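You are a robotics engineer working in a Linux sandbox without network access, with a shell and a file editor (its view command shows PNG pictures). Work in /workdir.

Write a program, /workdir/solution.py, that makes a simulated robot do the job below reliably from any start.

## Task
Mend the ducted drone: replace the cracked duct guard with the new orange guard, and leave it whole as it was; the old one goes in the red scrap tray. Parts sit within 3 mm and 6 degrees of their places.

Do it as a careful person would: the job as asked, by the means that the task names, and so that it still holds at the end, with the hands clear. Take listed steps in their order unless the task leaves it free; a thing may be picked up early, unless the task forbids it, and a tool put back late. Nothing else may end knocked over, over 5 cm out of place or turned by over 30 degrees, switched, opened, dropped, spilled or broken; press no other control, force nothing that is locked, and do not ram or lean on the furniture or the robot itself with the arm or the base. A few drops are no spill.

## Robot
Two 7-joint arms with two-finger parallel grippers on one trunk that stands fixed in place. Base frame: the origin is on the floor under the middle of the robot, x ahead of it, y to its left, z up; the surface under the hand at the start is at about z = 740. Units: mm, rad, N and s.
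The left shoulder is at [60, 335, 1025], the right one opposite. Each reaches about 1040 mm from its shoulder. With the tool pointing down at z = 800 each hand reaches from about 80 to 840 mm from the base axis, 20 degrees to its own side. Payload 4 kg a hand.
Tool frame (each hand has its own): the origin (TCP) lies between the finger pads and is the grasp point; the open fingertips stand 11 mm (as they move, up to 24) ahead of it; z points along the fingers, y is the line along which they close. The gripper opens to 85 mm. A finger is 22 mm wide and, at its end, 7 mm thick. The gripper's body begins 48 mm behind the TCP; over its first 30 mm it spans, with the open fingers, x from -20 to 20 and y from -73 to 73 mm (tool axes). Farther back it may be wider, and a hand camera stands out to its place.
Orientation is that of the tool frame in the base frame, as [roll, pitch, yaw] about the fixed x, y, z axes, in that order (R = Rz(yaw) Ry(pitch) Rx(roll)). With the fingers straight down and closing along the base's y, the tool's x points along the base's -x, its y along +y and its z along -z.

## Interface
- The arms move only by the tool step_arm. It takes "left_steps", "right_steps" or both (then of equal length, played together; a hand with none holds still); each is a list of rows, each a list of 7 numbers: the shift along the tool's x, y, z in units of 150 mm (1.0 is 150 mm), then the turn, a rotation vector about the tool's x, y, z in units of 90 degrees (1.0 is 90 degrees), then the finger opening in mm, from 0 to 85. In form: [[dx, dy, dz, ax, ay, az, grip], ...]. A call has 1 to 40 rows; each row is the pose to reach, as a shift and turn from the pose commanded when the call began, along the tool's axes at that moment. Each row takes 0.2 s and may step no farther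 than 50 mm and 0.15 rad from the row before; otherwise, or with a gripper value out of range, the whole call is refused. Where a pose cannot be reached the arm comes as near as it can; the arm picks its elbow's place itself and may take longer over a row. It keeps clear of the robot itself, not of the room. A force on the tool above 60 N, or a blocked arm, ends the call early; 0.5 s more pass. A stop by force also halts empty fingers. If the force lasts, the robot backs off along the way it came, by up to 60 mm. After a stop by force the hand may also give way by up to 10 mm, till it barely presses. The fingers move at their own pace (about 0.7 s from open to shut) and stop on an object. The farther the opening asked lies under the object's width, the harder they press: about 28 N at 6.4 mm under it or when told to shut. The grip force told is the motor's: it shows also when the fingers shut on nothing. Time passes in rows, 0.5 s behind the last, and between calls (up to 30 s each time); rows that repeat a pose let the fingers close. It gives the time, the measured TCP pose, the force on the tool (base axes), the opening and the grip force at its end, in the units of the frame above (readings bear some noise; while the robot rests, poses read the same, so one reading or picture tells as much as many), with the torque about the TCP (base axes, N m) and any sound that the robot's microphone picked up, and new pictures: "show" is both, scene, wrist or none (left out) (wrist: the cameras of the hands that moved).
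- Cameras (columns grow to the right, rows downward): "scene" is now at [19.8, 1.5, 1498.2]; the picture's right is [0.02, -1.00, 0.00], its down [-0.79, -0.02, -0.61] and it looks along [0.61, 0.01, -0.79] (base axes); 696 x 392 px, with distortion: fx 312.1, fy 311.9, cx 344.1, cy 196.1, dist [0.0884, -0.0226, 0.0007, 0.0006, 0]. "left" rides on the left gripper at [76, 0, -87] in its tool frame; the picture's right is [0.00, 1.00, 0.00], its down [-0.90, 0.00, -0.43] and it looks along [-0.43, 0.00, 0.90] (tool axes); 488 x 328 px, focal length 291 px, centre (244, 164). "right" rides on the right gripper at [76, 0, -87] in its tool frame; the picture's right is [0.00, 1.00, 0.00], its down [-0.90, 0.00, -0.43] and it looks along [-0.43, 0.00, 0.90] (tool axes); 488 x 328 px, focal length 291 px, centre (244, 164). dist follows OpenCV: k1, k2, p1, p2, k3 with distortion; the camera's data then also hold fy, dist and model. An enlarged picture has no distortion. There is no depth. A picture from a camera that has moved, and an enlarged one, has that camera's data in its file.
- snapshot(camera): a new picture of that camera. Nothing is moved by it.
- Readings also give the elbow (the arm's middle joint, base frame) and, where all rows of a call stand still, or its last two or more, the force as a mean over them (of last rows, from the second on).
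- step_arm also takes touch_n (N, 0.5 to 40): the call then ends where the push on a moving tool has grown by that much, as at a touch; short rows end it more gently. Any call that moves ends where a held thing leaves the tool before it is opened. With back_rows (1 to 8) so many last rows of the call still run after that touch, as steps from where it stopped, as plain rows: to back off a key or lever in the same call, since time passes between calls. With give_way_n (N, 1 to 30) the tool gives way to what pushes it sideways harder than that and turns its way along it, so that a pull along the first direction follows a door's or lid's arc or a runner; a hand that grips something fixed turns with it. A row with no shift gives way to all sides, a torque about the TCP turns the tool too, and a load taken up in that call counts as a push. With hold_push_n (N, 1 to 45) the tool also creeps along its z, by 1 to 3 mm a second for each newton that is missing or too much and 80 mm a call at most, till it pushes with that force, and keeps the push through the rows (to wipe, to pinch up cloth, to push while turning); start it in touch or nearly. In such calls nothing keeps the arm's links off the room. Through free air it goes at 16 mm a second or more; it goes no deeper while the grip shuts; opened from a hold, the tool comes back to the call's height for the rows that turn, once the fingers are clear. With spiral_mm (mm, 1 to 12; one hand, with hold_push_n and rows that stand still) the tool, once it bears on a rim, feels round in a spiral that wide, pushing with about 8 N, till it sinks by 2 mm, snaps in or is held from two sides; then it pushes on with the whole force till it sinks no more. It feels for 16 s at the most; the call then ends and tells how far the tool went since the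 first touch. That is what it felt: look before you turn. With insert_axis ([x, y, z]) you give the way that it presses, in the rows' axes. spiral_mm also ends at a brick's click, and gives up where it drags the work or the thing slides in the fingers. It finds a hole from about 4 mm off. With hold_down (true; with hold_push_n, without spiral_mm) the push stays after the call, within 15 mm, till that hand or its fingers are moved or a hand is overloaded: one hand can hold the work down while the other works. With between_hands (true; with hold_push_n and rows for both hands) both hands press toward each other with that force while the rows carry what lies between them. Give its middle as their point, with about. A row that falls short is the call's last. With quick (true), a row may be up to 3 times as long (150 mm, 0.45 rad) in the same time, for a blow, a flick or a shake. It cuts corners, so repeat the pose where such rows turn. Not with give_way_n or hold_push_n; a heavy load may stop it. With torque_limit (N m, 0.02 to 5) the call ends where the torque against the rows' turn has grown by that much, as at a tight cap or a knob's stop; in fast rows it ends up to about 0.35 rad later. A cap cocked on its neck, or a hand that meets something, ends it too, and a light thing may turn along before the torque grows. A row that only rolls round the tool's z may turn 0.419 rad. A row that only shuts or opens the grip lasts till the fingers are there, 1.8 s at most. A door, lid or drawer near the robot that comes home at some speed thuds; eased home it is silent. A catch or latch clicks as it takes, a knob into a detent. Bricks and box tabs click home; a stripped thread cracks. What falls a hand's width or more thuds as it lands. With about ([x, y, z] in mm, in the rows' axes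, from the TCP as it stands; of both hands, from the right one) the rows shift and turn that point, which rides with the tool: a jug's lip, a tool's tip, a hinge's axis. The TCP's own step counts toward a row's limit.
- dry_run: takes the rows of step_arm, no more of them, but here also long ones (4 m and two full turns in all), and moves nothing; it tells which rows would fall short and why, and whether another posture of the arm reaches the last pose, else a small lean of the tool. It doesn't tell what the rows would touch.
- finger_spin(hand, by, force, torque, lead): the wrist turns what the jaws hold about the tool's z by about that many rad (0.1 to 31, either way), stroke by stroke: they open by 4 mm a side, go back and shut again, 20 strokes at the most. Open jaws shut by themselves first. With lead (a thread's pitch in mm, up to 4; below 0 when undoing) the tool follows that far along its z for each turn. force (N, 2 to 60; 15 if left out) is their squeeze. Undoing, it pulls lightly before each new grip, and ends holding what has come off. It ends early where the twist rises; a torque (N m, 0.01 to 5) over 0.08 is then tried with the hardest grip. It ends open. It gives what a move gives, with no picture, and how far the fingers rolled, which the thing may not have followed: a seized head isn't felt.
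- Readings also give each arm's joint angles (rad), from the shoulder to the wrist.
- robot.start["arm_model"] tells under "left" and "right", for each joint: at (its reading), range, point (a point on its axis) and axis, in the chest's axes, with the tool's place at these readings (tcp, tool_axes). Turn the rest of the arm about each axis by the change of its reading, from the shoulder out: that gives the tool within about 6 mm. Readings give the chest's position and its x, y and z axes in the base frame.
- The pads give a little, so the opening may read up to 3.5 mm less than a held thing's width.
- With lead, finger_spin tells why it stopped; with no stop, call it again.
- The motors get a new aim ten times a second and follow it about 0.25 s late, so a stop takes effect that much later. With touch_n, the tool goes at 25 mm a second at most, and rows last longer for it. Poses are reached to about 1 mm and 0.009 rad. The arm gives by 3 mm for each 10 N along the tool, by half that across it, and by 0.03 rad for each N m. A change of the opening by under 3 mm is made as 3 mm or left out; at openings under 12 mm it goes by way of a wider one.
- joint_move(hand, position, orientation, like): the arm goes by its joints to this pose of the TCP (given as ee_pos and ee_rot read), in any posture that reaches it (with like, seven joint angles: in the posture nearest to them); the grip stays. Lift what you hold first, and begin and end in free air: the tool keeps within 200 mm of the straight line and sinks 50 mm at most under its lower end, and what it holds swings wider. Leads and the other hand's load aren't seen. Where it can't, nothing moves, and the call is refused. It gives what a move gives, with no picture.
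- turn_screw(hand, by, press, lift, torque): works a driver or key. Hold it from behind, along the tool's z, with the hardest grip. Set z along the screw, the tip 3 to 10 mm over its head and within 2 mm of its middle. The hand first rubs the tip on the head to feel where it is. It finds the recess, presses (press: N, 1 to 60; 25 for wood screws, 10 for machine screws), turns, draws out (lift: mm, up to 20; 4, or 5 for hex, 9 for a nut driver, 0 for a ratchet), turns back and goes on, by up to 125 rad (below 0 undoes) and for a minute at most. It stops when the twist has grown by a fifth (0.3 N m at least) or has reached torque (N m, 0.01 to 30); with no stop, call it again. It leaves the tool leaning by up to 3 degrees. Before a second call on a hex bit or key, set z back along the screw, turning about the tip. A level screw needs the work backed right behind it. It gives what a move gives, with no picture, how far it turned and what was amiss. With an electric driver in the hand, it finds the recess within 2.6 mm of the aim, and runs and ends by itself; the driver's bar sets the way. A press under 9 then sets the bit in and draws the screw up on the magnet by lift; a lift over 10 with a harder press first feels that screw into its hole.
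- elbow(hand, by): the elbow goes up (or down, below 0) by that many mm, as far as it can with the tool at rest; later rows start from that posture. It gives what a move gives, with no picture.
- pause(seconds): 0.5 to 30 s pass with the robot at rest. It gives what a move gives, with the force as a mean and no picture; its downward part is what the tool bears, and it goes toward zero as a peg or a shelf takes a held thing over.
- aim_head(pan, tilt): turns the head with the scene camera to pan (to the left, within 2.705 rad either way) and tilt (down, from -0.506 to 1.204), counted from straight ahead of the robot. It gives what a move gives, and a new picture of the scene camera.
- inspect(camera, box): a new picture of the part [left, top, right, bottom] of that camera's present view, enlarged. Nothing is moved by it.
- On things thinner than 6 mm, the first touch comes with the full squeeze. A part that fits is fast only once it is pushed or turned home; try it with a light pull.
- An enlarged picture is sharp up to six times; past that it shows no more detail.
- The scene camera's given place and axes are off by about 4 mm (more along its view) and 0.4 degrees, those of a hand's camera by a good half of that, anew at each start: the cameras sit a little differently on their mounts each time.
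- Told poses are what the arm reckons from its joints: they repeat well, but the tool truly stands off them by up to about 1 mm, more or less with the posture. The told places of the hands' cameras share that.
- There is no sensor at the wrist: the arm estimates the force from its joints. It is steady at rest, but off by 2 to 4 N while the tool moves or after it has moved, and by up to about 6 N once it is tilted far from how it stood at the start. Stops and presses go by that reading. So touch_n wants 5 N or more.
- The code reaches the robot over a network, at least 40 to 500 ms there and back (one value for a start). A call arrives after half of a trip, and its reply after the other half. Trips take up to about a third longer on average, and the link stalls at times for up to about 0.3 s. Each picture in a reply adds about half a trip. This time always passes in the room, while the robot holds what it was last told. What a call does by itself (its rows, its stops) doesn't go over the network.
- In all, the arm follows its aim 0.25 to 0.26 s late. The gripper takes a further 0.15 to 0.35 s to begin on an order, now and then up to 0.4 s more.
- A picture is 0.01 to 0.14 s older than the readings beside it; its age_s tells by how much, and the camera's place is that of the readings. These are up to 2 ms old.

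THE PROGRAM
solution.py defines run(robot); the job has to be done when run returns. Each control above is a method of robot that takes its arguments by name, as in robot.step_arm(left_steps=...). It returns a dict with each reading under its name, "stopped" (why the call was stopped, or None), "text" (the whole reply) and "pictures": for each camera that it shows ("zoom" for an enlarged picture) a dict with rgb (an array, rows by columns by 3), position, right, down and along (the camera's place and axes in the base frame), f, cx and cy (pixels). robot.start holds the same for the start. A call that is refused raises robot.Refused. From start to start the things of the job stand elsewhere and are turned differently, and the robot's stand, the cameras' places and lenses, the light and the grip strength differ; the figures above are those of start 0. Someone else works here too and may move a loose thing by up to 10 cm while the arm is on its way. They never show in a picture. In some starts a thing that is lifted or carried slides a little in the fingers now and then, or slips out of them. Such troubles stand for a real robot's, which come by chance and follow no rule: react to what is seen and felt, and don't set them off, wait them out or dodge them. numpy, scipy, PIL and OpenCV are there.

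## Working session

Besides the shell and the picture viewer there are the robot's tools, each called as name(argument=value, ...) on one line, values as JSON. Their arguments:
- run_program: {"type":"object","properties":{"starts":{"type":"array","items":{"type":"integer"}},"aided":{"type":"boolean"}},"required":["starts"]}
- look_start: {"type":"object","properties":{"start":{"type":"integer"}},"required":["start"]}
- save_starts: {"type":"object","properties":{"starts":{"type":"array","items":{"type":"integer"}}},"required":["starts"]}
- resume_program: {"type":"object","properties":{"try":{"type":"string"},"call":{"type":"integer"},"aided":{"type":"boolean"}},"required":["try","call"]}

Start 0 reads:
time: 0.0
left_ee_pos: [436.3, 145.3, 1045.7]
left_ee_rot: [3.141, 0.0, -3.141]
left_wrist_force: [0.0, 0.0, 0.0]
left_torque: [0.0, 0.0, 0.0]
left_opening: 85.3
left_gripper_force: 0.0
left_joint angles: [0.049, 0.326, -0.562, 1.522, 0.176, 1.346, 2.515]
left_elbow: [192.1, 330.0, 1424.9]
right_ee_pos: [485.6, -244.4, 1046.7]
right_ee_rot: [3.141, 0.002, 3.141]
right_wrist_force: [0.0, 0.0, 0.0]
right_torque: [0.0, 0.0, 0.0]
right_opening: 85.3
right_gripper_force: 0.1
right_joint angles: [-0.487, 0.517, -1.108, 1.464, 0.464, 1.442, 2.513]
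right_elbow: [235.9, -432.8, 1392.9]
chest position: [0.0, -0.0, 1024.8]
chest axes: [[1.0, 0.0004, 0.0], [-0.0004, 1.0, 0.0], [0.0, 0.0, 1.0]]
head pan, tilt: [0.019, 0.909]
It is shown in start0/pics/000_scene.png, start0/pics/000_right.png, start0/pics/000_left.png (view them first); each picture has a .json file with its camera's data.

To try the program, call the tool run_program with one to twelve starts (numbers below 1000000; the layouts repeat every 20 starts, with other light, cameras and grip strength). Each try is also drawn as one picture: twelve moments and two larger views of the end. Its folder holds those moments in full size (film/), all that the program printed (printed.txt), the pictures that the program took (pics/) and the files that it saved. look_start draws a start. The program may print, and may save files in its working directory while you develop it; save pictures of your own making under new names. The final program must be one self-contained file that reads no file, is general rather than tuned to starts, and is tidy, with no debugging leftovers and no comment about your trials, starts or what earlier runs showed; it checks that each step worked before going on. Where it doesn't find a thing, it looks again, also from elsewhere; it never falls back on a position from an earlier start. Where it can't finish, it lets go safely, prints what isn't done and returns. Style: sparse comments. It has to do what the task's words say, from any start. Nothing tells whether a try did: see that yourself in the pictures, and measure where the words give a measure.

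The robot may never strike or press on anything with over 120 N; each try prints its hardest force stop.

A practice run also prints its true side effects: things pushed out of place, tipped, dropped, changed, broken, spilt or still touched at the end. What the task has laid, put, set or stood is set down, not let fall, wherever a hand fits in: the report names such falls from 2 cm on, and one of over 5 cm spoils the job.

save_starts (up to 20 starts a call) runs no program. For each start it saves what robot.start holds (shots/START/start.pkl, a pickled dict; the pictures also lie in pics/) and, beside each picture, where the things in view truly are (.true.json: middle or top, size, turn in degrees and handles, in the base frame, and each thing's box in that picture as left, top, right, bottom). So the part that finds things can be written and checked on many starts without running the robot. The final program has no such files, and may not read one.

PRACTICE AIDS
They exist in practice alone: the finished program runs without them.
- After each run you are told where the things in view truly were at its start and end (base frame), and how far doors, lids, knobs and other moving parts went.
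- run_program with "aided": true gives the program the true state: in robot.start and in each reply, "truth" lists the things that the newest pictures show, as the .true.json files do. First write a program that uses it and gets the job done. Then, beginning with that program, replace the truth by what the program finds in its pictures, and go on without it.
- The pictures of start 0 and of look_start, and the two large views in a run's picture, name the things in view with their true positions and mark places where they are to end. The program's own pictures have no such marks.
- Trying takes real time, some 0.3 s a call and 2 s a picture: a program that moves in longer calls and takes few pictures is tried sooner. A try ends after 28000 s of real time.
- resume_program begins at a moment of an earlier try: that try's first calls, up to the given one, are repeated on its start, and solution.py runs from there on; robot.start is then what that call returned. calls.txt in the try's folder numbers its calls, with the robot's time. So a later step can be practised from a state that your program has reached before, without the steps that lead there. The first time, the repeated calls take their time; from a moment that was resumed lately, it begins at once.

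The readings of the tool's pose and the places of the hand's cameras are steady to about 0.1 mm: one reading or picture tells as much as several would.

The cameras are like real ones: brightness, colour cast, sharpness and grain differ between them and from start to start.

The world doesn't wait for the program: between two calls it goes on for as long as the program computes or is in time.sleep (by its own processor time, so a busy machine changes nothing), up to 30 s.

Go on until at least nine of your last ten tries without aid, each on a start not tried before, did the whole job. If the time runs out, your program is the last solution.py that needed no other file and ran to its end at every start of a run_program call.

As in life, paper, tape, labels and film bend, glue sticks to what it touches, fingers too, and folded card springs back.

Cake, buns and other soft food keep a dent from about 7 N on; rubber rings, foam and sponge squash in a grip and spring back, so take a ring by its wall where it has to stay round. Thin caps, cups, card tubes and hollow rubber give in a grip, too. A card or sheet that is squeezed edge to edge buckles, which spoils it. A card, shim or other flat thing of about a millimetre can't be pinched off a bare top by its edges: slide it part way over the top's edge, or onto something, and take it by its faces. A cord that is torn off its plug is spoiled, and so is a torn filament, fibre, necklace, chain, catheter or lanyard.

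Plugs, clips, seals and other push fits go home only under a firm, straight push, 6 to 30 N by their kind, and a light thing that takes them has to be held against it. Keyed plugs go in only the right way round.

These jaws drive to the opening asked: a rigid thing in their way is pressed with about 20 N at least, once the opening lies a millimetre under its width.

```bash
cd /workdir; ls -laR . | head -50; cat start0/pics/*.json; nproc; free -g; python3 -c "import cv2, scipy, numpy; print(cv2.__version__, scipy.__version__, numpy.__version__)"
```

```text
.:
total 16
drwxr-xr-x  4 agent agent 4096 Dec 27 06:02 .
drwxr-xr-x 22 root  root  4096 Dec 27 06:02 ..
drwxr-xr-x  2 agent agent 4096 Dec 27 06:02 pics
drwxr-xr-x  3 agent agent 4096 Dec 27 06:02 start0

./pics:
total 8
drwxr-xr-x 2 agent agent 4096 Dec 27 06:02 .
drwxr-xr-x 4 agent agent 4096 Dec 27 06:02 ..

./start0:
total 12
drwxr-xr-x 3 agent agent 4096 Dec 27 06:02 .
drwxr-xr-x 4 agent agent 4096 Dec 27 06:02 ..
drwxr-xr-x 2 agent agent 4096 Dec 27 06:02 pics

./start0/pics:
total 744
drwxr-xr-x 2 agent agent   4096 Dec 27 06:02 .
drwxr-xr-x 3 agent agent   4096 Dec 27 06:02 ..
-rw-r--r-- 1 agent agent    195 Jan  1  1970 000_left.json
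-rw-r--r-- 1 agent agent 199948 Jan  1  1970 000_left.png
-rw-r--r-- 1 agent agent    196 Jan  1  1970 000_right.json
-rw-r--r-- 1 agent agent 215326 Jan  1  1970 000_right.png
-rw-r--r-- 1 agent agent    270 Jan  1  1970 000_scene.json
-rw-r--r-- 1 agent agent 320797 Jan  1  1970 000_scene.png
{"position": [360.4, 144.5, 1133.5], "right": [-0.0001, 1.0, -0.0006], "down": [0.9024, 0.0004, 0.4309], "along": [0.4309, -0.0006, -0.9024], "f": 291.3, "cx": 244.0, "cy": 164.0, "age_s": 0.017}{"position": [409.4, -245.1, 1132.5], "right": [0.0009, 1.0, -0.0005], "down": [0.9014, -0.0006, 0.4329], "along": [0.4329, -0.0008, -0.9014], "f": 291.3, "cx": 244.0, "cy": 164.0, "age_s": 0.017}{"position": [19.8, 1.5, 1498.2], "right": [0.0201, -0.9998, 0.0], "down": [-0.7889, -0.0159, -0.6144], "along": [0.6142, 0.0123, -0.789], "f": 312.1, "cx": 344.1, "cy": 196.1, "fy": 311.9, "dist": [0.0884, -0.0226, 0.0007, 0.0006, 0], "model": "radial", "age_s": 0.045}2
               total        used        free      shared  buff/cache   available
Mem:               3           0           3           0           0           3
Swap:              0           0           0
4.12.0 1.16.1 2.3.5
```

View /workdir/start0/pics/000_scene.png

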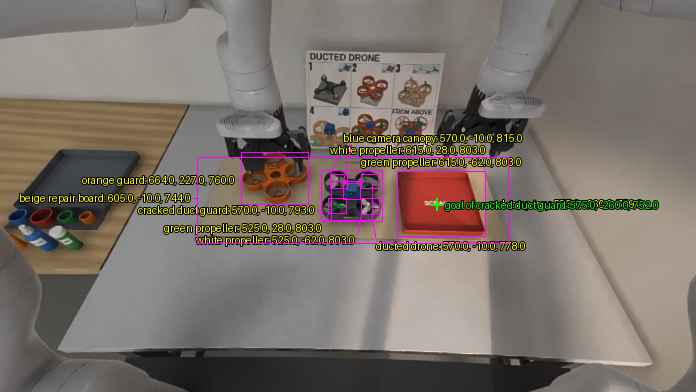

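View /workdir/start0/pics/000_right.png

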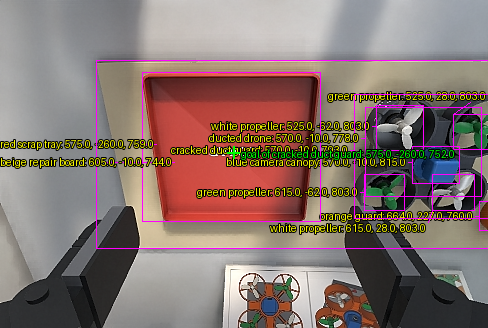

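View /workdir/start0/pics/000_left.png

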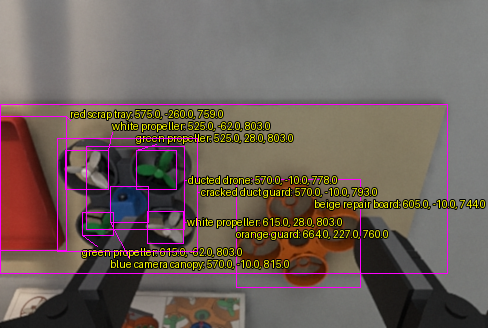

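save_starts(starts=[0,1,2,3,4,5,6,7,8,9,10,11,12,13,14,15,16,17,18,19])

```text
shots/0: start.pkl, pics/000_scene.true.json, pics/000_right.true.json, pics/000_left.true.json
shots/1: start.pkl, pics/000_scene.true.json, pics/000_right.true.json, pics/000_left.true.json
shots/2: start.pkl, pics/000_scene.true.json, pics/000_right.true.json, pics/000_left.true.json
shots/3: start.pkl, pics/000_scene.true.json, pics/000_right.true.json, pics/000_left.true.json
shots/4: start.pkl, pics/000_scene.true.json, pics/000_right.true.json, pics/000_left.true.json
shots/5: start.pkl, pics/000_scene.true.json, pics/000_right.true.json, pics/000_left.true.json
shots/6: start.pkl, pics/000_scene.true.json, pics/000_right.true.json, pics/000_left.true.json
shots/7: start.pkl, pics/000_scene.true.json, pics/000_right.true.json, pics/000_left.true.json
shots/8: start.pkl, pics/000_scene.true.json, pics/000_right.true.json, pics/000_left.true.json
shots/9: start.pkl, pics/000_scene.true.json, pics/000_right.true.json, pics/000_left.true.json
shots/10: start.pkl, pics/000_scene.true.json, pics/000_right.true.json, pics/000_left.true.json
shots/11: start.pkl, pics/000_scene.true.json, pics/000_right.true.json, pics/000_left.true.json
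shots/12: start.pkl, pics/000_scene.true.json, pics/000_right.true.json, pics/000_left.true.json
shots/13: start.pkl, pics/000_scene.true.json, pics/000_right.true.json, pics/000_left.true.json
shots/14: start.pkl, pics/000_scene.true.json, pics/000_right.true.json, pics/000_left.true.json
shots/15: start.pkl, pics/000_scene.true.json, pics/000_right.true.json, pics/000_left.true.json
shots/16: start.pkl, pics/000_scene.true.json, pics/000_right.true.json, pics/000_left.true.json
shots/17: start.pkl, pics/000_scene.true.json, pics/000_right.true.json, pics/000_left.true.json
shots/18: start.pkl, pics/000_scene.true.json, pics/000_right.true.json, pics/000_left.true.json
shots/19: start.pkl, pics/000_scene.true.json, pics/000_right.true.json, pics/000_left.true.json
```

```bash
cd /workdir; ls -R shots/0; cat shots/0/pics/000_scene.true.json; echo; python3 -c "
import pickle
d=pickle.load(open('shots/0/start.pkl','rb'))
for k,v in d.items():
    if k=='pictures':
        for c,p in v.items(): print(c,{a:(b if a!='rgb' else b.shape) for a,b in p.items()})
    else: print(k,':',v)
"
```

```text
shots/0:
pics
start.pkl

shots/0/pics:
000_left.json
000_left.png
000_left.true.json
000_right.json
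000_right.png
000_right.true.json
000_scene.json
000_scene.png
000_scene.true.json
{"time_s": 0.0, "things": [{"name": "orange guard", "centre": [664.0, 227.0, 760.0], "size": [164.0, 164.0, 24.0], "yaw": -121.0, "tilt": 0, "foot_top_z": [748.0, 772.0], "box": [241, 152, 308, 204]}, {"name": "green propeller", "centre": [615.0, -62.0, 803.0], "size": [49.0, 56.0, 16.0], "yaw": -90.0, "tilt": 0, "foot_top_z": [795.0, 811.0], "box": [361, 174, 378, 188]}, {"name": "white propeller", "centre": [615.0, 28.0, 803.0], "size": [49.0, 56.0, 16.0], "yaw": -90.0, "tilt": 0, "foot_top_z": [795.0, 811.0], "box": [330, 174, 347, 188]}, {"name": "green propeller", "centre": [525.0, 28.0, 803.0], "size": [49.0, 56.0, 16.0], "yaw": -90.0, "tilt": 0, "foot_top_z": [795.0, 811.0], "box": [328, 198, 346, 213]}, {"name": "white propeller", "centre": [525.0, -62.0, 803.0], "size": [49.0, 56.0, 16.0], "yaw": -90.0, "tilt": 0, "foot_top_z": [795.0, 811.0], "box": [361, 198, 379, 214]}, {"name": "blue camera canopy", "centre": [570.0, -10.0, 815.0], "size": [46.0, 46.0, 28.0], "yaw": -90.0, "tilt": 0, "foot_top_z": [801.0, 829.0], "box": [343, 183, 360, 199]}, {"name": "cracked duct guard", "centre": [570.0, -10.0, 793.0], "size": [164.0, 164.0, 24.0], "yaw": -90.0, "tilt": 0, "foot_top_z": [781.0, 805.0], "box": [321, 170, 382, 221]}, {"name": "red scrap tray", "top": [575.0, -260.0, 752.0], "size": [206.0, 206.0], "yaw": -90.0}, {"name": "red scrap tray", "centre": [575.0, -260.0, 759.0], "size": [216.0, 216.0, 22.0], "yaw": -90.0, "tilt": 0, "foot_top_z": [748.0, 770.0], "box": [397, 171, 485, 236]}, {"name": "ducted drone", "centre": [570.0, -10.0, 778.0], "size": [116.0, 116.0, 60.0], "yaw": -90.0, "tilt": 0, "foot_top_z": [748.0, 808.0], "box": [331, 181, 372, 220]}, {"name": "beige repair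 board", "centre": [605.0, -10.0, 744.0], "size": [840.0, 300.0, 8.0], "yaw": -90.0, "tilt": 0, "foot_top_z": [740.0, 748.0], "box": [197, 157, 508, 243]}]}
stopped : None
text : time: 0.0
left_ee_pos: [436.3, 145.3, 1045.7]
left_ee_rot: [3.141, 0.0, -3.141]
left_wrist_force: [0.0, 0.0, 0.0]
left_torque: [0.0, 0.0, 0.0]
left_opening: 85.3
left_gripper_force: 0.0
left_joint angles: [0.049, 0.326, -0.562, 1.522, 0.176, 1.346, 2.515]
left_elbow: [192.1, 330.0, 1424.9]
right_ee_pos: [485.6, -244.4, 1046.7]
right_ee_rot: [3.141, 0.002, 3.141]
right_wrist_force: [0.0, 0.0, 0.0]
right_torque: [0.0, 0.0, 0.0]
right_opening: 85.3
right_gripper_force: 0.1
right_joint angles: [-0.487, 0.517, -1.108, 1.464, 0.464, 1.442, 2.513]
right_elbow: [235.9, -432.8, 1392.9]
chest position: [0.0, -0.0, 1024.8]
chest axes: [[1.0, 0.0004, 0.0], [-0.0004, 1.0, 0.0], [0.0, 0.0, 1.0]]
head pan, tilt: [0.019, 0.909]
time : 0.0
left_ee_pos : [436.3, 145.3, 1045.7]
left_ee_rot : [3.141, 0.0, -3.141]
left_wrist_force : [0.0, 0.0, 0.0]
left_torque : [0.0, 0.0, 0.0]
left_opening : 85.3
left_gripper_force : 0.0
left_joint angles : [0.049, 0.326, -0.562, 1.522, 0.176, 1.346, 2.515]
left_elbow : [192.1, 330.0, 1424.9]
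right_ee_pos : [485.6, -244.4, 1046.7]
right_ee_rot : [3.141, 0.002, 3.141]
right_wrist_force : [0.0, 0.0, 0.0]
right_torque : [0.0, 0.0, 0.0]
right_opening : 85.3
right_gripper_force : 0.1
right_joint angles : [-0.487, 0.517, -1.108, 1.464, 0.464, 1.442, 2.513]
right_elbow : [235.9, -432.8, 1392.9]
chest position : [0.0, -0.0, 1024.8]
chest axes : [[1.0, 0.0004, 0.0], [-0.0004, 1.0, 0.0], [0.0, 0.0, 1.0]]
head pan, tilt : [0.019, 0.909]
scene {'position': array([  19.8,    1.5, 1498.2]), 'right': array([ 0.0201, -0.9998,  0.    ]), 'down': array([-0.7889, -0.0159, -0.6144]), 'along': array([ 0.6142,  0.0123, -0.789 ]), 'f': 312.1, 'cx': 344.1, 'cy': 196.1, 'fy': 311.9, 'dist': array([ 0.0884, -0.0226,  0.0007,  0.0006,  0.    ]), 'model': 'radial', 'age_s': 0.045, 'rgb': (392, 696, 3)}
right {'position': array([ 409.4, -245.1, 1132.5]), 'right': array([ 9.e-04,  1.e+00, -5.e-04]), 'down': array([ 9.014e-01, -6.000e-04,  4.329e-01]), 'along': array([ 4.329e-01, -8.000e-04, -9.014e-01]), 'f': 291.3, 'cx': 244.0, 'cy': 164.0, 'age_s': 0.017, 'rgb': (328, 488, 3)}
left {'position': array([ 360.4,  144.5, 1133.5]), 'right': array([-1.e-04,  1.e+00, -6.e-04]), 'down': array([9.024e-01, 4.000e-04, 4.309e-01]), 'along': array([ 4.309e-01, -6.000e-04, -9.024e-01]), 'f': 291.3, 'cx': 244.0, 'cy': 164.0, 'age_s': 0.017, 'rgb': (328, 488, 3)}
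arm_model : {'left': {'at': [0.04852, 0.32585, -0.56182, 1.5214, 0.1761, 1.3453, 2.51572], 'range': [[-3.05433, 3.05433], [-2.19911, 2.19911], [-3.05433, 3.05433], [0.03491, 2.53073], [-3.05433, 3.05433], [-2.04204, 2.04204], [-3.05433, 3.05433]], 'point': [[60.0, 330.0, -128.4], [60.3, 335.4, 0.0], [127.8, 338.5, 199.3], [191.6, 330.0, 399.7], [352.8, 205.7, 354.1], [436.4, 145.1, 330.4], [436.3, 145.0, 163.0]], 'axis': [[0.0, 0.0, -1.0], [0.0485, 0.9988, 0.0], [0.3198, -0.0155, 0.9474], [0.5451, 0.8209, -0.1705], [0.7899, -0.571, -0.2238], [0.5859, 0.8104, 0.0003], [0.0, 0.0004, -1.0]], 'slides': [False, False, False, False, False, False, False], 'tcp': [436.3, 145.1, 20.9], 'tool_axes': [[-1.0, 0.0, 0.0], [0.0, 1.0, 0.0004], [0.0, 0.0004, -1.0]]}, 'right': {'at': [-0.48642, 0.51732, -1.10794, 1.46433, 0.46356, 1.44094, 2.5138], 'range': [[-3.05433, 3.05433], [-2.19911, 2.19911], [-3.05433, 3.05433], [0.03491, 2.53073], [-3.05433, 3.05433], [-2.04204, 2.04204], [-3.05433, 3.05433]], 'point': [[60.0, -330.0, -128.4], [57.5, -334.8, 0.0], [146.5, -389.0, 182.9], [235.4, -432.8, 368.5], [399.8, -306.8, 344.8], [484.8, -245.0, 331.4], [485.2, -244.8, 163.9]], 'axis': [[0.0, 0.0, 1.0], [0.4674, 0.884, 0.0], [-0.4372, 0.2311, -0.8692], [-0.4788, 0.7583, 0.4425], [-0.8035, -0.5816, 0.1272], [-0.5865, 0.81, -0.0012], [-0.0026, -0.0004, 1.0]], 'slides': [False, False, False, False, False, False, False], 'tcp': [485.5, -244.7, 21.9], 'tool_axes': [[-1.0, 0.0011, -0.0026], [0.0011, 1.0, 0.0004], [0.0026, 0.0004, -1.0]]}}
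```

```bash
cd /workdir; python3 -c "
import json,pickle
for s in range(20):
    d=pickle.load(open(f'shots/{s}/start.pkl','rb'))
    print('---',s,d['left_ee_pos'],d['right_ee_pos'],d['chest position'],d['head pan, tilt'])
    t=json.load(open(f'shots/{s}/pics/000_scene.true.json'))
    for x in t['things']:
        print('   ',x['name'],x.get('centre',x.get('top')),x['size'],x['yaw'])
"
python3 -c "
from PIL import Image
import numpy as np
ims=[Image.open(f'shots/{s}/pics/000_scene.png').convert('RGB') for s in range(20)]
W,H=ims[0].size
for k in range(2):
  m=Image.new('RGB',(W*3,H*4))
  for i,im in enumerate(ims[k*10:k*10+10]): m.paste(im,((i%3)*W,(i//3)*H))
  m.save(f'/tmp/m{k}.png')
"
```

```text
--- 0 [436.3, 145.3, 1045.7] [485.6, -244.4, 1046.7] [0.0, -0.0, 1024.8] [0.019, 0.909]
    orange guard [664.0, 227.0, 760.0] [164.0, 164.0, 24.0] -121.0
    green propeller [615.0, -62.0, 803.0] [49.0, 56.0, 16.0] -90.0
    white propeller [615.0, 28.0, 803.0] [49.0, 56.0, 16.0] -90.0
    green propeller [525.0, 28.0, 803.0] [49.0, 56.0, 16.0] -90.0
    white propeller [525.0, -62.0, 803.0] [49.0, 56.0, 16.0] -90.0
    blue camera canopy [570.0, -10.0, 815.0] [46.0, 46.0, 28.0] -90.0
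    cracked duct guard [570.0, -10.0, 793.0] [164.0, 164.0, 24.0] -90.0
    red scrap tray [575.0, -260.0, 752.0] [206.0, 206.0] -90.0
    red scrap tray [575.0, -260.0, 759.0] [216.0, 216.0, 22.0] -90.0
    ducted drone [570.0, -10.0, 778.0] [116.0, 116.0, 60.0] -90.0
    beige repair board [605.0, -10.0, 744.0] [840.0, 300.0, 8.0] -90.0
--- 1 [420.3, 186.7, 1086.5] [494.3, -228.1, 1044.5] [0.1, -0.1, 1024.7] [0.188, 0.998]
    orange guard [495.0, 288.0, 760.0] [164.0, 164.0, 24.0] 154.0
    green propeller [615.0, -62.0, 803.0] [49.0, 56.0, 16.0] -90.0
    white propeller [615.0, 28.0, 803.0] [49.0, 56.0, 16.0] -90.0
    green propeller [525.0, 28.0, 803.0] [49.0, 56.0, 16.0] -90.0
    white propeller [525.0, -62.0, 803.0] [49.0, 56.0, 16.0] -90.0
    blue camera canopy [570.0, -10.0, 815.0] [46.0, 46.0, 28.0] -90.0
    cracked duct guard [570.0, -10.0, 793.0] [164.0, 164.0, 24.0] -90.0
    red scrap tray [575.0, -260.0, 752.0] [206.0, 206.0] -90.0
    red scrap tray [575.0, -260.0, 759.0] [216.0, 216.0, 22.0] -90.0
    ducted drone [570.0, -10.0, 778.0] [116.0, 116.0, 60.0] -90.0
    beige repair board [605.0, -10.0, 744.0] [840.0, 300.0, 8.0] -90.0
--- 2 [499.8, 214.7, 1018.8] [426.4, -171.6, 1081.5] [0.2, -0.2, 1024.8] [0.079, 0.902]
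    orange guard [590.0, 238.0, 760.0] [164.0, 164.0, 24.0] 159.0
    green propeller [715.0, -112.0, 803.0] [49.0, 56.0, 16.0] -90.0
    white propeller [715.0, -22.0, 803.0] [49.0, 56.0, 16.0] -90.0
    green propeller [625.0, -22.0, 803.0] [49.0, 56.0, 16.0] -90.0
    white propeller [625.0, -112.0, 803.0] [49.0, 56.0, 16.0] -90.0
    blue camera canopy [670.0, -60.0, 815.0] [46.0, 46.0, 28.0] -90.0
    cracked duct guard [670.0, -60.0, 793.0] [164.0, 164.0, 24.0] -90.0
    red scrap tray [675.0, -310.0, 752.0] [206.0, 206.0] -90.0
    ducted drone [670.0, -60.0, 778.0] [116.0, 116.0, 60.0] -90.0
    red scrap tray [675.0, -310.0, 759.0] [216.0, 216.0, 22.0] -90.0
    beige repair board [705.0, -60.0, 744.0] [840.0, 300.0, 8.0] -90.0
--- 3 [454.9, 297.4, 1038.9] [450.2, -94.4, 1034.6] [0.0, -0.1, 1024.8] [0.14, 0.965]
    orange guard [465.0, 342.0, 760.0] [164.0, 164.0, 24.0] -153.0
    green propeller [615.0, 38.0, 803.0] [49.0, 56.0, 16.0] -90.0
    white propeller [615.0, 128.0, 803.0] [49.0, 56.0, 16.0] -90.0
    green propeller [525.0, 128.0, 803.0] [49.0, 56.0, 16.0] -90.0
    white propeller [525.0, 38.0, 803.0] [49.0, 56.0, 16.0] -90.0
    blue camera canopy [570.0, 90.0, 815.0] [46.0, 46.0, 28.0] -90.0
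    cracked duct guard [570.0, 90.0, 793.0] [164.0, 164.0, 24.0] -90.0
    red scrap tray [575.0, -160.0, 752.0] [206.0, 206.0] -90.0
    red scrap tray [575.0, -160.0, 759.0] [216.0, 216.0, 22.0] -90.0
    ducted drone [570.0, 90.0, 778.0] [116.0, 116.0, 60.0] -90.0
    beige repair board [605.0, 90.0, 744.0] [840.0, 300.0, 8.0] -90.0
--- 4 [514.6, 175.0, 1018.1] [515.4, -345.6, 1011.4] [-0.1, 0.0, 1024.9] [-0.065, 0.901]
    orange guard [568.0, 157.0, 760.0] [164.0, 164.0, 24.0] 136.0
    green propeller [715.0, -112.0, 803.0] [49.0, 56.0, 16.0] -90.0
    white propeller [715.0, -22.0, 803.0] [49.0, 56.0, 16.0] -90.0
    green propeller [625.0, -22.0, 803.0] [49.0, 56.0, 16.0] -90.0
    white propeller [625.0, -112.0, 803.0] [49.0, 56.0, 16.0] -90.0
    blue camera canopy [670.0, -60.0, 815.0] [46.0, 46.0, 28.0] -90.0
    cracked duct guard [670.0, -60.0, 793.0] [164.0, 164.0, 24.0] -90.0
    red scrap tray [675.0, -310.0, 752.0] [206.0, 206.0] -90.0
    red scrap tray [675.0, -310.0, 759.0] [216.0, 216.0, 22.0] -90.0
    ducted drone [670.0, -60.0, 778.0] [116.0, 116.0, 60.0] -90.0
    beige repair board [705.0, -60.0, 744.0] [840.0, 300.0, 8.0] -90.0
--- 5 [504.1, 203.8, 1027.0] [475.2, -264.4, 1066.9] [0.1, -0.1, 1024.9] [-0.103, 0.918]
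    orange guard [591.0, 230.0, 760.0] [164.0, 164.0, 24.0] -49.0
    green propeller [715.0, -62.0, 803.0] [49.0, 56.0, 16.0] -90.0
    white propeller [715.0, 28.0, 803.0] [49.0, 56.0, 16.0] -90.0
    green propeller [625.0, 28.0, 803.0] [49.0, 56.0, 16.0] -90.0
    white propeller [625.0, -62.0, 803.0] [49.0, 56.0, 16.0] -90.0
    blue camera canopy [670.0, -10.0, 815.0] [46.0, 46.0, 28.0] -90.0
    cracked duct guard [670.0, -10.0, 793.0] [164.0, 164.0, 24.0] -90.0
    red scrap tray [675.0, -260.0, 752.0] [206.0, 206.0] -90.0
    red scrap tray [675.0, -260.0, 759.0] [216.0, 216.0, 22.0] -90.0
    ducted drone [670.0, -10.0, 778.0] [116.0, 116.0, 60.0] -90.0
    beige repair board [705.0, -10.0, 744.0] [840.0, 300.0, 8.0] -90.0
--- 6 [410.7, 206.3, 1082.9] [520.2, -155.2, 1000.7] [-0.0, -0.0, 1024.8] [0.101, 0.932]
    orange guard [591.0, 291.0, 760.0] [164.0, 164.0, 24.0] 137.0
    green propeller [615.0, -12.0, 803.0] [49.0, 56.0, 16.0] -90.0
    white propeller [615.0, 78.0, 803.0] [49.0, 56.0, 16.0] -90.0
    green propeller [525.0, 78.0, 803.0] [49.0, 56.0, 16.0] -90.0
    white propeller [525.0, -12.0, 803.0] [49.0, 56.0, 16.0] -90.0
    blue camera canopy [570.0, 40.0, 815.0] [46.0, 46.0, 28.0] -90.0
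    cracked duct guard [570.0, 40.0, 793.0] [164.0, 164.0, 24.0] -90.0
    red scrap tray [575.0, -210.0, 752.0] [206.0, 206.0] -90.0
    red scrap tray [575.0, -210.0, 759.0] [216.0, 216.0, 22.0] -90.0
    ducted drone [570.0, 40.0, 778.0] [116.0, 116.0, 60.0] -90.0
    beige repair board [605.0, 40.0, 744.0] [840.0, 300.0, 8.0] -90.0
    drone leaflet [898.0, -27.0, 873.0] [420.0, 193.0, 265.0] -88.0
--- 7 [513.0, 180.9, 1011.9] [488.4, -238.5, 1017.7] [-0.1, -0.1, 1024.9] [-0.325, 1.145]
    orange guard [549.0, 249.0, 760.0] [164.0, 164.0, 24.0] 139.0
    green propeller [615.0, -62.0, 803.0] [49.0, 56.0, 16.0] -90.0
    white propeller [615.0, 28.0, 803.0] [49.0, 56.0, 16.0] -90.0
    green propeller [525.0, 28.0, 803.0] [49.0, 56.0, 16.0] -90.0
    white propeller [525.0, -62.0, 803.0] [49.0, 56.0, 16.0] -90.0
    blue camera canopy [570.0, -10.0, 815.0] [46.0, 46.0, 28.0] -90.0
    cracked duct guard [570.0, -10.0, 793.0] [164.0, 164.0, 24.0] -90.0
    red scrap tray [575.0, -260.0, 752.0] [206.0, 206.0] -90.0
    red scrap tray [575.0, -260.0, 759.0] [216.0, 216.0, 22.0] -90.0
    ducted drone [570.0, -10.0, 778.0] [116.0, 116.0, 60.0] -90.0
    beige repair board [605.0, -10.0, 744.0] [840.0, 300.0, 8.0] -90.0
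    drone leaflet [901.0, 42.0, 873.0] [420.0, 193.0, 265.0] -95.0
--- 8 [483.1, 247.3, 1069.6] [440.1, -132.8, 1097.8] [0.0, -0.1, 1024.8] [0.155, 0.929]
    orange guard [519.0, 364.0, 760.0] [164.0, 164.0, 24.0] -121.0
    green propeller [615.0, -12.0, 803.0] [49.0, 56.0, 16.0] -90.0
    white propeller [615.0, 78.0, 803.0] [49.0, 56.0, 16.0] -90.0
    green propeller [525.0, 78.0, 803.0] [49.0, 56.0, 16.0] -90.0
    white propeller [525.0, -12.0, 803.0] [49.0, 56.0, 16.0] -90.0
    blue camera canopy [570.0, 40.0, 815.0] [46.0, 46.0, 28.0] -90.0
    cracked duct guard [570.0, 40.0, 793.0] [164.0, 164.0, 24.0] -90.0
    red scrap tray [575.0, -210.0, 752.0] [206.0, 206.0] -90.0
    red scrap tray [575.0, -210.0, 759.0] [216.0, 216.0, 22.0] -90.0
    ducted drone [570.0, 40.0, 778.0] [116.0, 116.0, 60.0] -90.0
    beige repair board [605.0, 40.0, 744.0] [840.0, 300.0, 8.0] -90.0
--- 9 [433.8, 153.0, 1085.0] [497.6, -219.0, 1064.0] [0.0, 0.1, 1024.9] [-0.026, 0.92]
    orange guard [597.0, 242.0, 760.0] [164.0, 164.0, 24.0] -45.0
    green propeller [615.0, -62.0, 803.0] [49.0, 56.0, 16.0] -90.0
    white propeller [615.0, 28.0, 803.0] [49.0, 56.0, 16.0] -90.0
    green propeller [525.0, 28.0, 803.0] [49.0, 56.0, 16.0] -90.0
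    white propeller [525.0, -62.0, 803.0] [49.0, 56.0, 16.0] -90.0
    blue camera canopy [570.0, -10.0, 815.0] [46.0, 46.0, 28.0] -90.0
    cracked duct guard [570.0, -10.0, 793.0] [164.0, 164.0, 24.0] -90.0
    red scrap tray [575.0, -260.0, 752.0] [206.0, 206.0] -90.0
    red scrap tray [575.0, -260.0, 759.0] [216.0, 216.0, 22.0] -90.0
    ducted drone [570.0, -10.0, 778.0] [116.0, 116.0, 60.0] -90.0
    beige repair board [605.0, -10.0, 744.0] [840.0, 300.0, 8.0] -90.0
--- 10 [450.2, 304.4, 1063.1] [509.8, -187.4, 1023.8] [0.1, 0.0, 1024.7] [0.166, 0.888]
    orange guard [624.0, 266.0, 760.0] [164.0, 164.0, 24.0] 77.0
    green propeller [715.0, 38.0, 803.0] [49.0, 56.0, 16.0] -90.0
    white propeller [715.0, 128.0, 803.0] [49.0, 56.0, 16.0] -90.0
    green propeller [625.0, 128.0, 803.0] [49.0, 56.0, 16.0] -90.0
    white propeller [625.0, 38.0, 803.0] [49.0, 56.0, 16.0] -90.0
    blue camera canopy [670.0, 90.0, 815.0] [46.0, 46.0, 28.0] -90.0
    cracked duct guard [670.0, 90.0, 793.0] [164.0, 164.0, 24.0] -90.0
    red scrap tray [675.0, -160.0, 752.0] [206.0, 206.0] -90.0
    red scrap tray [675.0, -160.0, 759.0] [216.0, 216.0, 22.0] -90.0
    ducted drone [670.0, 90.0, 778.0] [116.0, 116.0, 60.0] -90.0
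    beige repair board [705.0, 90.0, 744.0] [840.0, 300.0, 8.0] -90.0
--- 11 [514.8, 172.6, 1038.4] [468.3, -275.7, 1092.3] [0.0, 0.0, 1024.7] [0.035, 0.92]
    orange guard [564.0, 201.0, 760.0] [164.0, 164.0, 24.0] -143.0
    green propeller [665.0, -112.0, 803.0] [49.0, 56.0, 16.0] -90.0
    white propeller [665.0, -22.0, 803.0] [49.0, 56.0, 16.0] -90.0
    green propeller [575.0, -22.0, 803.0] [49.0, 56.0, 16.0] -90.0
    white propeller [575.0, -112.0, 803.0] [49.0, 56.0, 16.0] -90.0
    blue camera canopy [620.0, -60.0, 815.0] [46.0, 46.0, 28.0] -90.0
    cracked duct guard [620.0, -60.0, 793.0] [164.0, 164.0, 24.0] -90.0
    red scrap tray [625.0, -310.0, 752.0] [206.0, 206.0] -90.0
    red scrap tray [625.0, -310.0, 759.0] [216.0, 216.0, 22.0] -90.0
    ducted drone [620.0, -60.0, 778.0] [116.0, 116.0, 60.0] -90.0
    beige repair board [655.0, -60.0, 744.0] [840.0, 300.0, 8.0] -90.0
--- 12 [430.2, 162.9, 1086.3] [423.7, -178.9, 1063.8] [0.0, 0.0, 1025.0] [0.04, 0.902]
    orange guard [598.0, 270.0, 760.0] [164.0, 164.0, 24.0] 170.0
    green propeller [665.0, -112.0, 803.0] [49.0, 56.0, 16.0] -90.0
    white propeller [665.0, -22.0, 803.0] [49.0, 56.0, 16.0] -90.0
    green propeller [575.0, -22.0, 803.0] [49.0, 56.0, 16.0] -90.0
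    white propeller [575.0, -112.0, 803.0] [49.0, 56.0, 16.0] -90.0
    blue camera canopy [620.0, -60.0, 815.0] [46.0, 46.0, 28.0] -90.0
    cracked duct guard [620.0, -60.0, 793.0] [164.0, 164.0, 24.0] -90.0
    red scrap tray [625.0, -310.0, 752.0] [206.0, 206.0] -90.0
    ducted drone [620.0, -60.0, 778.0] [116.0, 116.0, 60.0] -90.0
    red scrap tray [625.0, -310.0, 759.0] [216.0, 216.0, 22.0] -90.0
    beige repair board [655.0, -60.0, 744.0] [840.0, 300.0, 8.0] -90.0
--- 13 [439.3, 138.9, 1068.0] [430.7, -161.3, 1088.8] [-0.0, 0.1, 1024.8] [-0.082, 0.951]
    orange guard [530.0, 287.0, 760.0] [164.0, 164.0, 24.0] -112.0
    green propeller [615.0, -62.0, 803.0] [49.0, 56.0, 16.0] -90.0
    white propeller [615.0, 28.0, 803.0] [49.0, 56.0, 16.0] -90.0
    green propeller [525.0, 28.0, 803.0] [49.0, 56.0, 16.0] -90.0
    white propeller [525.0, -62.0, 803.0] [49.0, 56.0, 16.0] -90.0
    blue camera canopy [570.0, -10.0, 815.0] [46.0, 46.0, 28.0] -90.0
    cracked duct guard [570.0, -10.0, 793.0] [164.0, 164.0, 24.0] -90.0
    red scrap tray [575.0, -260.0, 752.0] [206.0, 206.0] -90.0
    ducted drone [570.0, -10.0, 778.0] [116.0, 116.0, 60.0] -90.0
    red scrap tray [575.0, -260.0, 759.0] [216.0, 216.0, 22.0] -90.0
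    beige repair board [605.0, -10.0, 744.0] [840.0, 300.0, 8.0] -90.0
--- 14 [510.9, 185.2, 1023.1] [406.7, -214.6, 1085.4] [-0.0, 0.0, 1024.8] [-0.079, 0.916]
    orange guard [624.0, 287.0, 760.0] [164.0, 164.0, 24.0] 76.0
    green propeller [615.0, -62.0, 803.0] [49.0, 56.0, 16.0] -90.0
    white propeller [615.0, 28.0, 803.0] [49.0, 56.0, 16.0] -90.0
    green propeller [525.0, 28.0, 803.0] [49.0, 56.0, 16.0] -90.0
    white propeller [525.0, -62.0, 803.0] [49.0, 56.0, 16.0] -90.0
    blue camera canopy [570.0, -10.0, 815.0] [46.0, 46.0, 28.0] -90.0
    cracked duct guard [570.0, -10.0, 793.0] [164.0, 164.0, 24.0] -90.0
    red scrap tray [575.0, -260.0, 752.0] [206.0, 206.0] -90.0
    ducted drone [570.0, -10.0, 778.0] [116.0, 116.0, 60.0] -90.0
    beige repair board [605.0, -10.0, 744.0] [840.0, 300.0, 8.0] -90.0
    red scrap tray [575.0, -260.0, 759.0] [216.0, 216.0, 22.0] -90.0
    drone leaflet [879.0, 89.0, 873.0] [420.0, 193.0, 265.0] -88.0
--- 15 [453.7, 74.4, 1045.6] [474.8, -263.7, 1026.0] [-0.0, 0.0, 1024.7] [-0.225, 0.892]
    orange guard [603.0, 81.0, 760.0] [164.0, 164.0, 24.0] -158.0
    green propeller [665.0, -162.0, 803.0] [49.0, 56.0, 16.0] -90.0
    white propeller [665.0, -72.0, 803.0] [49.0, 56.0, 16.0] -90.0
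    green propeller [575.0, -72.0, 803.0] [49.0, 56.0, 16.0] -90.0
    white propeller [575.0, -162.0, 803.0] [49.0, 56.0, 16.0] -90.0
    blue camera canopy [620.0, -110.0, 815.0] [46.0, 46.0, 28.0] -90.0
    cracked duct guard [620.0, -110.0, 793.0] [164.0, 164.0, 24.0] -90.0
    red scrap tray [625.0, -360.0, 752.0] [206.0, 206.0] -90.0
    red scrap tray [625.0, -360.0, 759.0] [216.0, 216.0, 22.0] -90.0
    ducted drone [620.0, -110.0, 778.0] [116.0, 116.0, 60.0] -90.0
    beige repair board [655.0, -110.0, 744.0] [840.0, 300.0, 8.0] -90.0
--- 16 [504.4, 202.8, 1022.3] [432.1, -157.0, 1082.7] [-0.1, 0.1, 1024.8] [0.183, 0.894]
    orange guard [577.0, 307.0, 760.0] [164.0, 164.0, 24.0] 101.0
    green propeller [715.0, -12.0, 803.0] [49.0, 56.0, 16.0] -90.0
    white propeller [715.0, 78.0, 803.0] [49.0, 56.0, 16.0] -90.0
    green propeller [625.0, 78.0, 803.0] [49.0, 56.0, 16.0] -90.0
    white propeller [625.0, -12.0, 803.0] [49.0, 56.0, 16.0] -90.0
    blue camera canopy [670.0, 40.0, 815.0] [46.0, 46.0, 28.0] -90.0
    cracked duct guard [670.0, 40.0, 793.0] [164.0, 164.0, 24.0] -90.0
    red scrap tray [675.0, -210.0, 752.0] [206.0, 206.0] -90.0
    ducted drone [670.0, 40.0, 778.0] [116.0, 116.0, 60.0] -90.0
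    beige repair board [705.0, 40.0, 744.0] [840.0, 300.0, 8.0] -90.0
    red scrap tray [675.0, -210.0, 759.0] [216.0, 216.0, 22.0] -90.0
--- 17 [468.1, 275.8, 1017.7] [423.3, -180.1, 1100.6] [-0.0, 0.2, 1025.0] [0.134, 0.922]
    orange guard [592.0, 240.0, 760.0] [164.0, 164.0, 24.0] -4.0
    green propeller [665.0, -12.0, 803.0] [49.0, 56.0, 16.0] -90.0
    white propeller [665.0, 78.0, 803.0] [49.0, 56.0, 16.0] -90.0
    green propeller [575.0, 78.0, 803.0] [49.0, 56.0, 16.0] -90.0
    white propeller [575.0, -12.0, 803.0] [49.0, 56.0, 16.0] -90.0
    blue camera canopy [620.0, 40.0, 815.0] [46.0, 46.0, 28.0] -90.0
    cracked duct guard [620.0, 40.0, 793.0] [164.0, 164.0, 24.0] -90.0
    red scrap tray [625.0, -210.0, 752.0] [206.0, 206.0] -90.0
    ducted drone [620.0, 40.0, 778.0] [116.0, 116.0, 60.0] -90.0
    red scrap tray [625.0, -210.0, 759.0] [216.0, 216.0, 22.0] -90.0
    beige repair board [655.0, 40.0, 744.0] [840.0, 300.0, 8.0] -90.0
--- 18 [440.8, 132.7, 1040.3] [493.2, -227.9, 1059.2] [-0.1, 0.1, 1024.8] [0.094, 0.963]
    orange guard [508.0, 240.0, 760.0] [164.0, 164.0, 24.0] -109.0
    green propeller [615.0, -62.0, 803.0] [49.0, 56.0, 16.0] -90.0
    white propeller [615.0, 28.0, 803.0] [49.0, 56.0, 16.0] -90.0
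    green propeller [525.0, 28.0, 803.0] [49.0, 56.0, 16.0] -90.0
    white propeller [525.0, -62.0, 803.0] [49.0, 56.0, 16.0] -90.0
    blue camera canopy [570.0, -10.0, 815.0] [46.0, 46.0, 28.0] -90.0
    cracked duct guard [570.0, -10.0, 793.0] [164.0, 164.0, 24.0] -90.0
    red scrap tray [575.0, -260.0, 752.0] [206.0, 206.0] -90.0
    red scrap tray [575.0, -260.0, 759.0] [216.0, 216.0, 22.0] -90.0
    ducted drone [570.0, -10.0, 778.0] [116.0, 116.0, 60.0] -90.0
    beige repair board [605.0, -10.0, 744.0] [840.0, 300.0, 8.0] -90.0
--- 19 [497.3, 218.4, 1039.1] [478.4, -257.6, 1011.0] [-0.1, -0.0, 1025.0] [0.141, 0.956]
    orange guard [582.0, 262.0, 760.0] [164.0, 164.0, 24.0] 152.0
    green propeller [615.0, -62.0, 803.0] [49.0, 56.0, 16.0] -90.0
    white propeller [615.0, 28.0, 803.0] [49.0, 56.0, 16.0] -90.0
    green propeller [525.0, 28.0, 803.0] [49.0, 56.0, 16.0] -90.0
    white propeller [525.0, -62.0, 803.0] [49.0, 56.0, 16.0] -90.0
    blue camera canopy [570.0, -10.0, 815.0] [46.0, 46.0, 28.0] -90.0
    cracked duct guard [570.0, -10.0, 793.0] [164.0, 164.0, 24.0] -90.0
    red scrap tray [575.0, -260.0, 752.0] [206.0, 206.0] -90.0
    red scrap tray [575.0, -260.0, 759.0] [216.0, 216.0, 22.0] -90.0
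    ducted drone [570.0, -10.0, 778.0] [116.0, 116.0, 60.0] -90.0
    beige repair board [605.0, -10.0, 744.0] [840.0, 300.0, 8.0] -90.0
```

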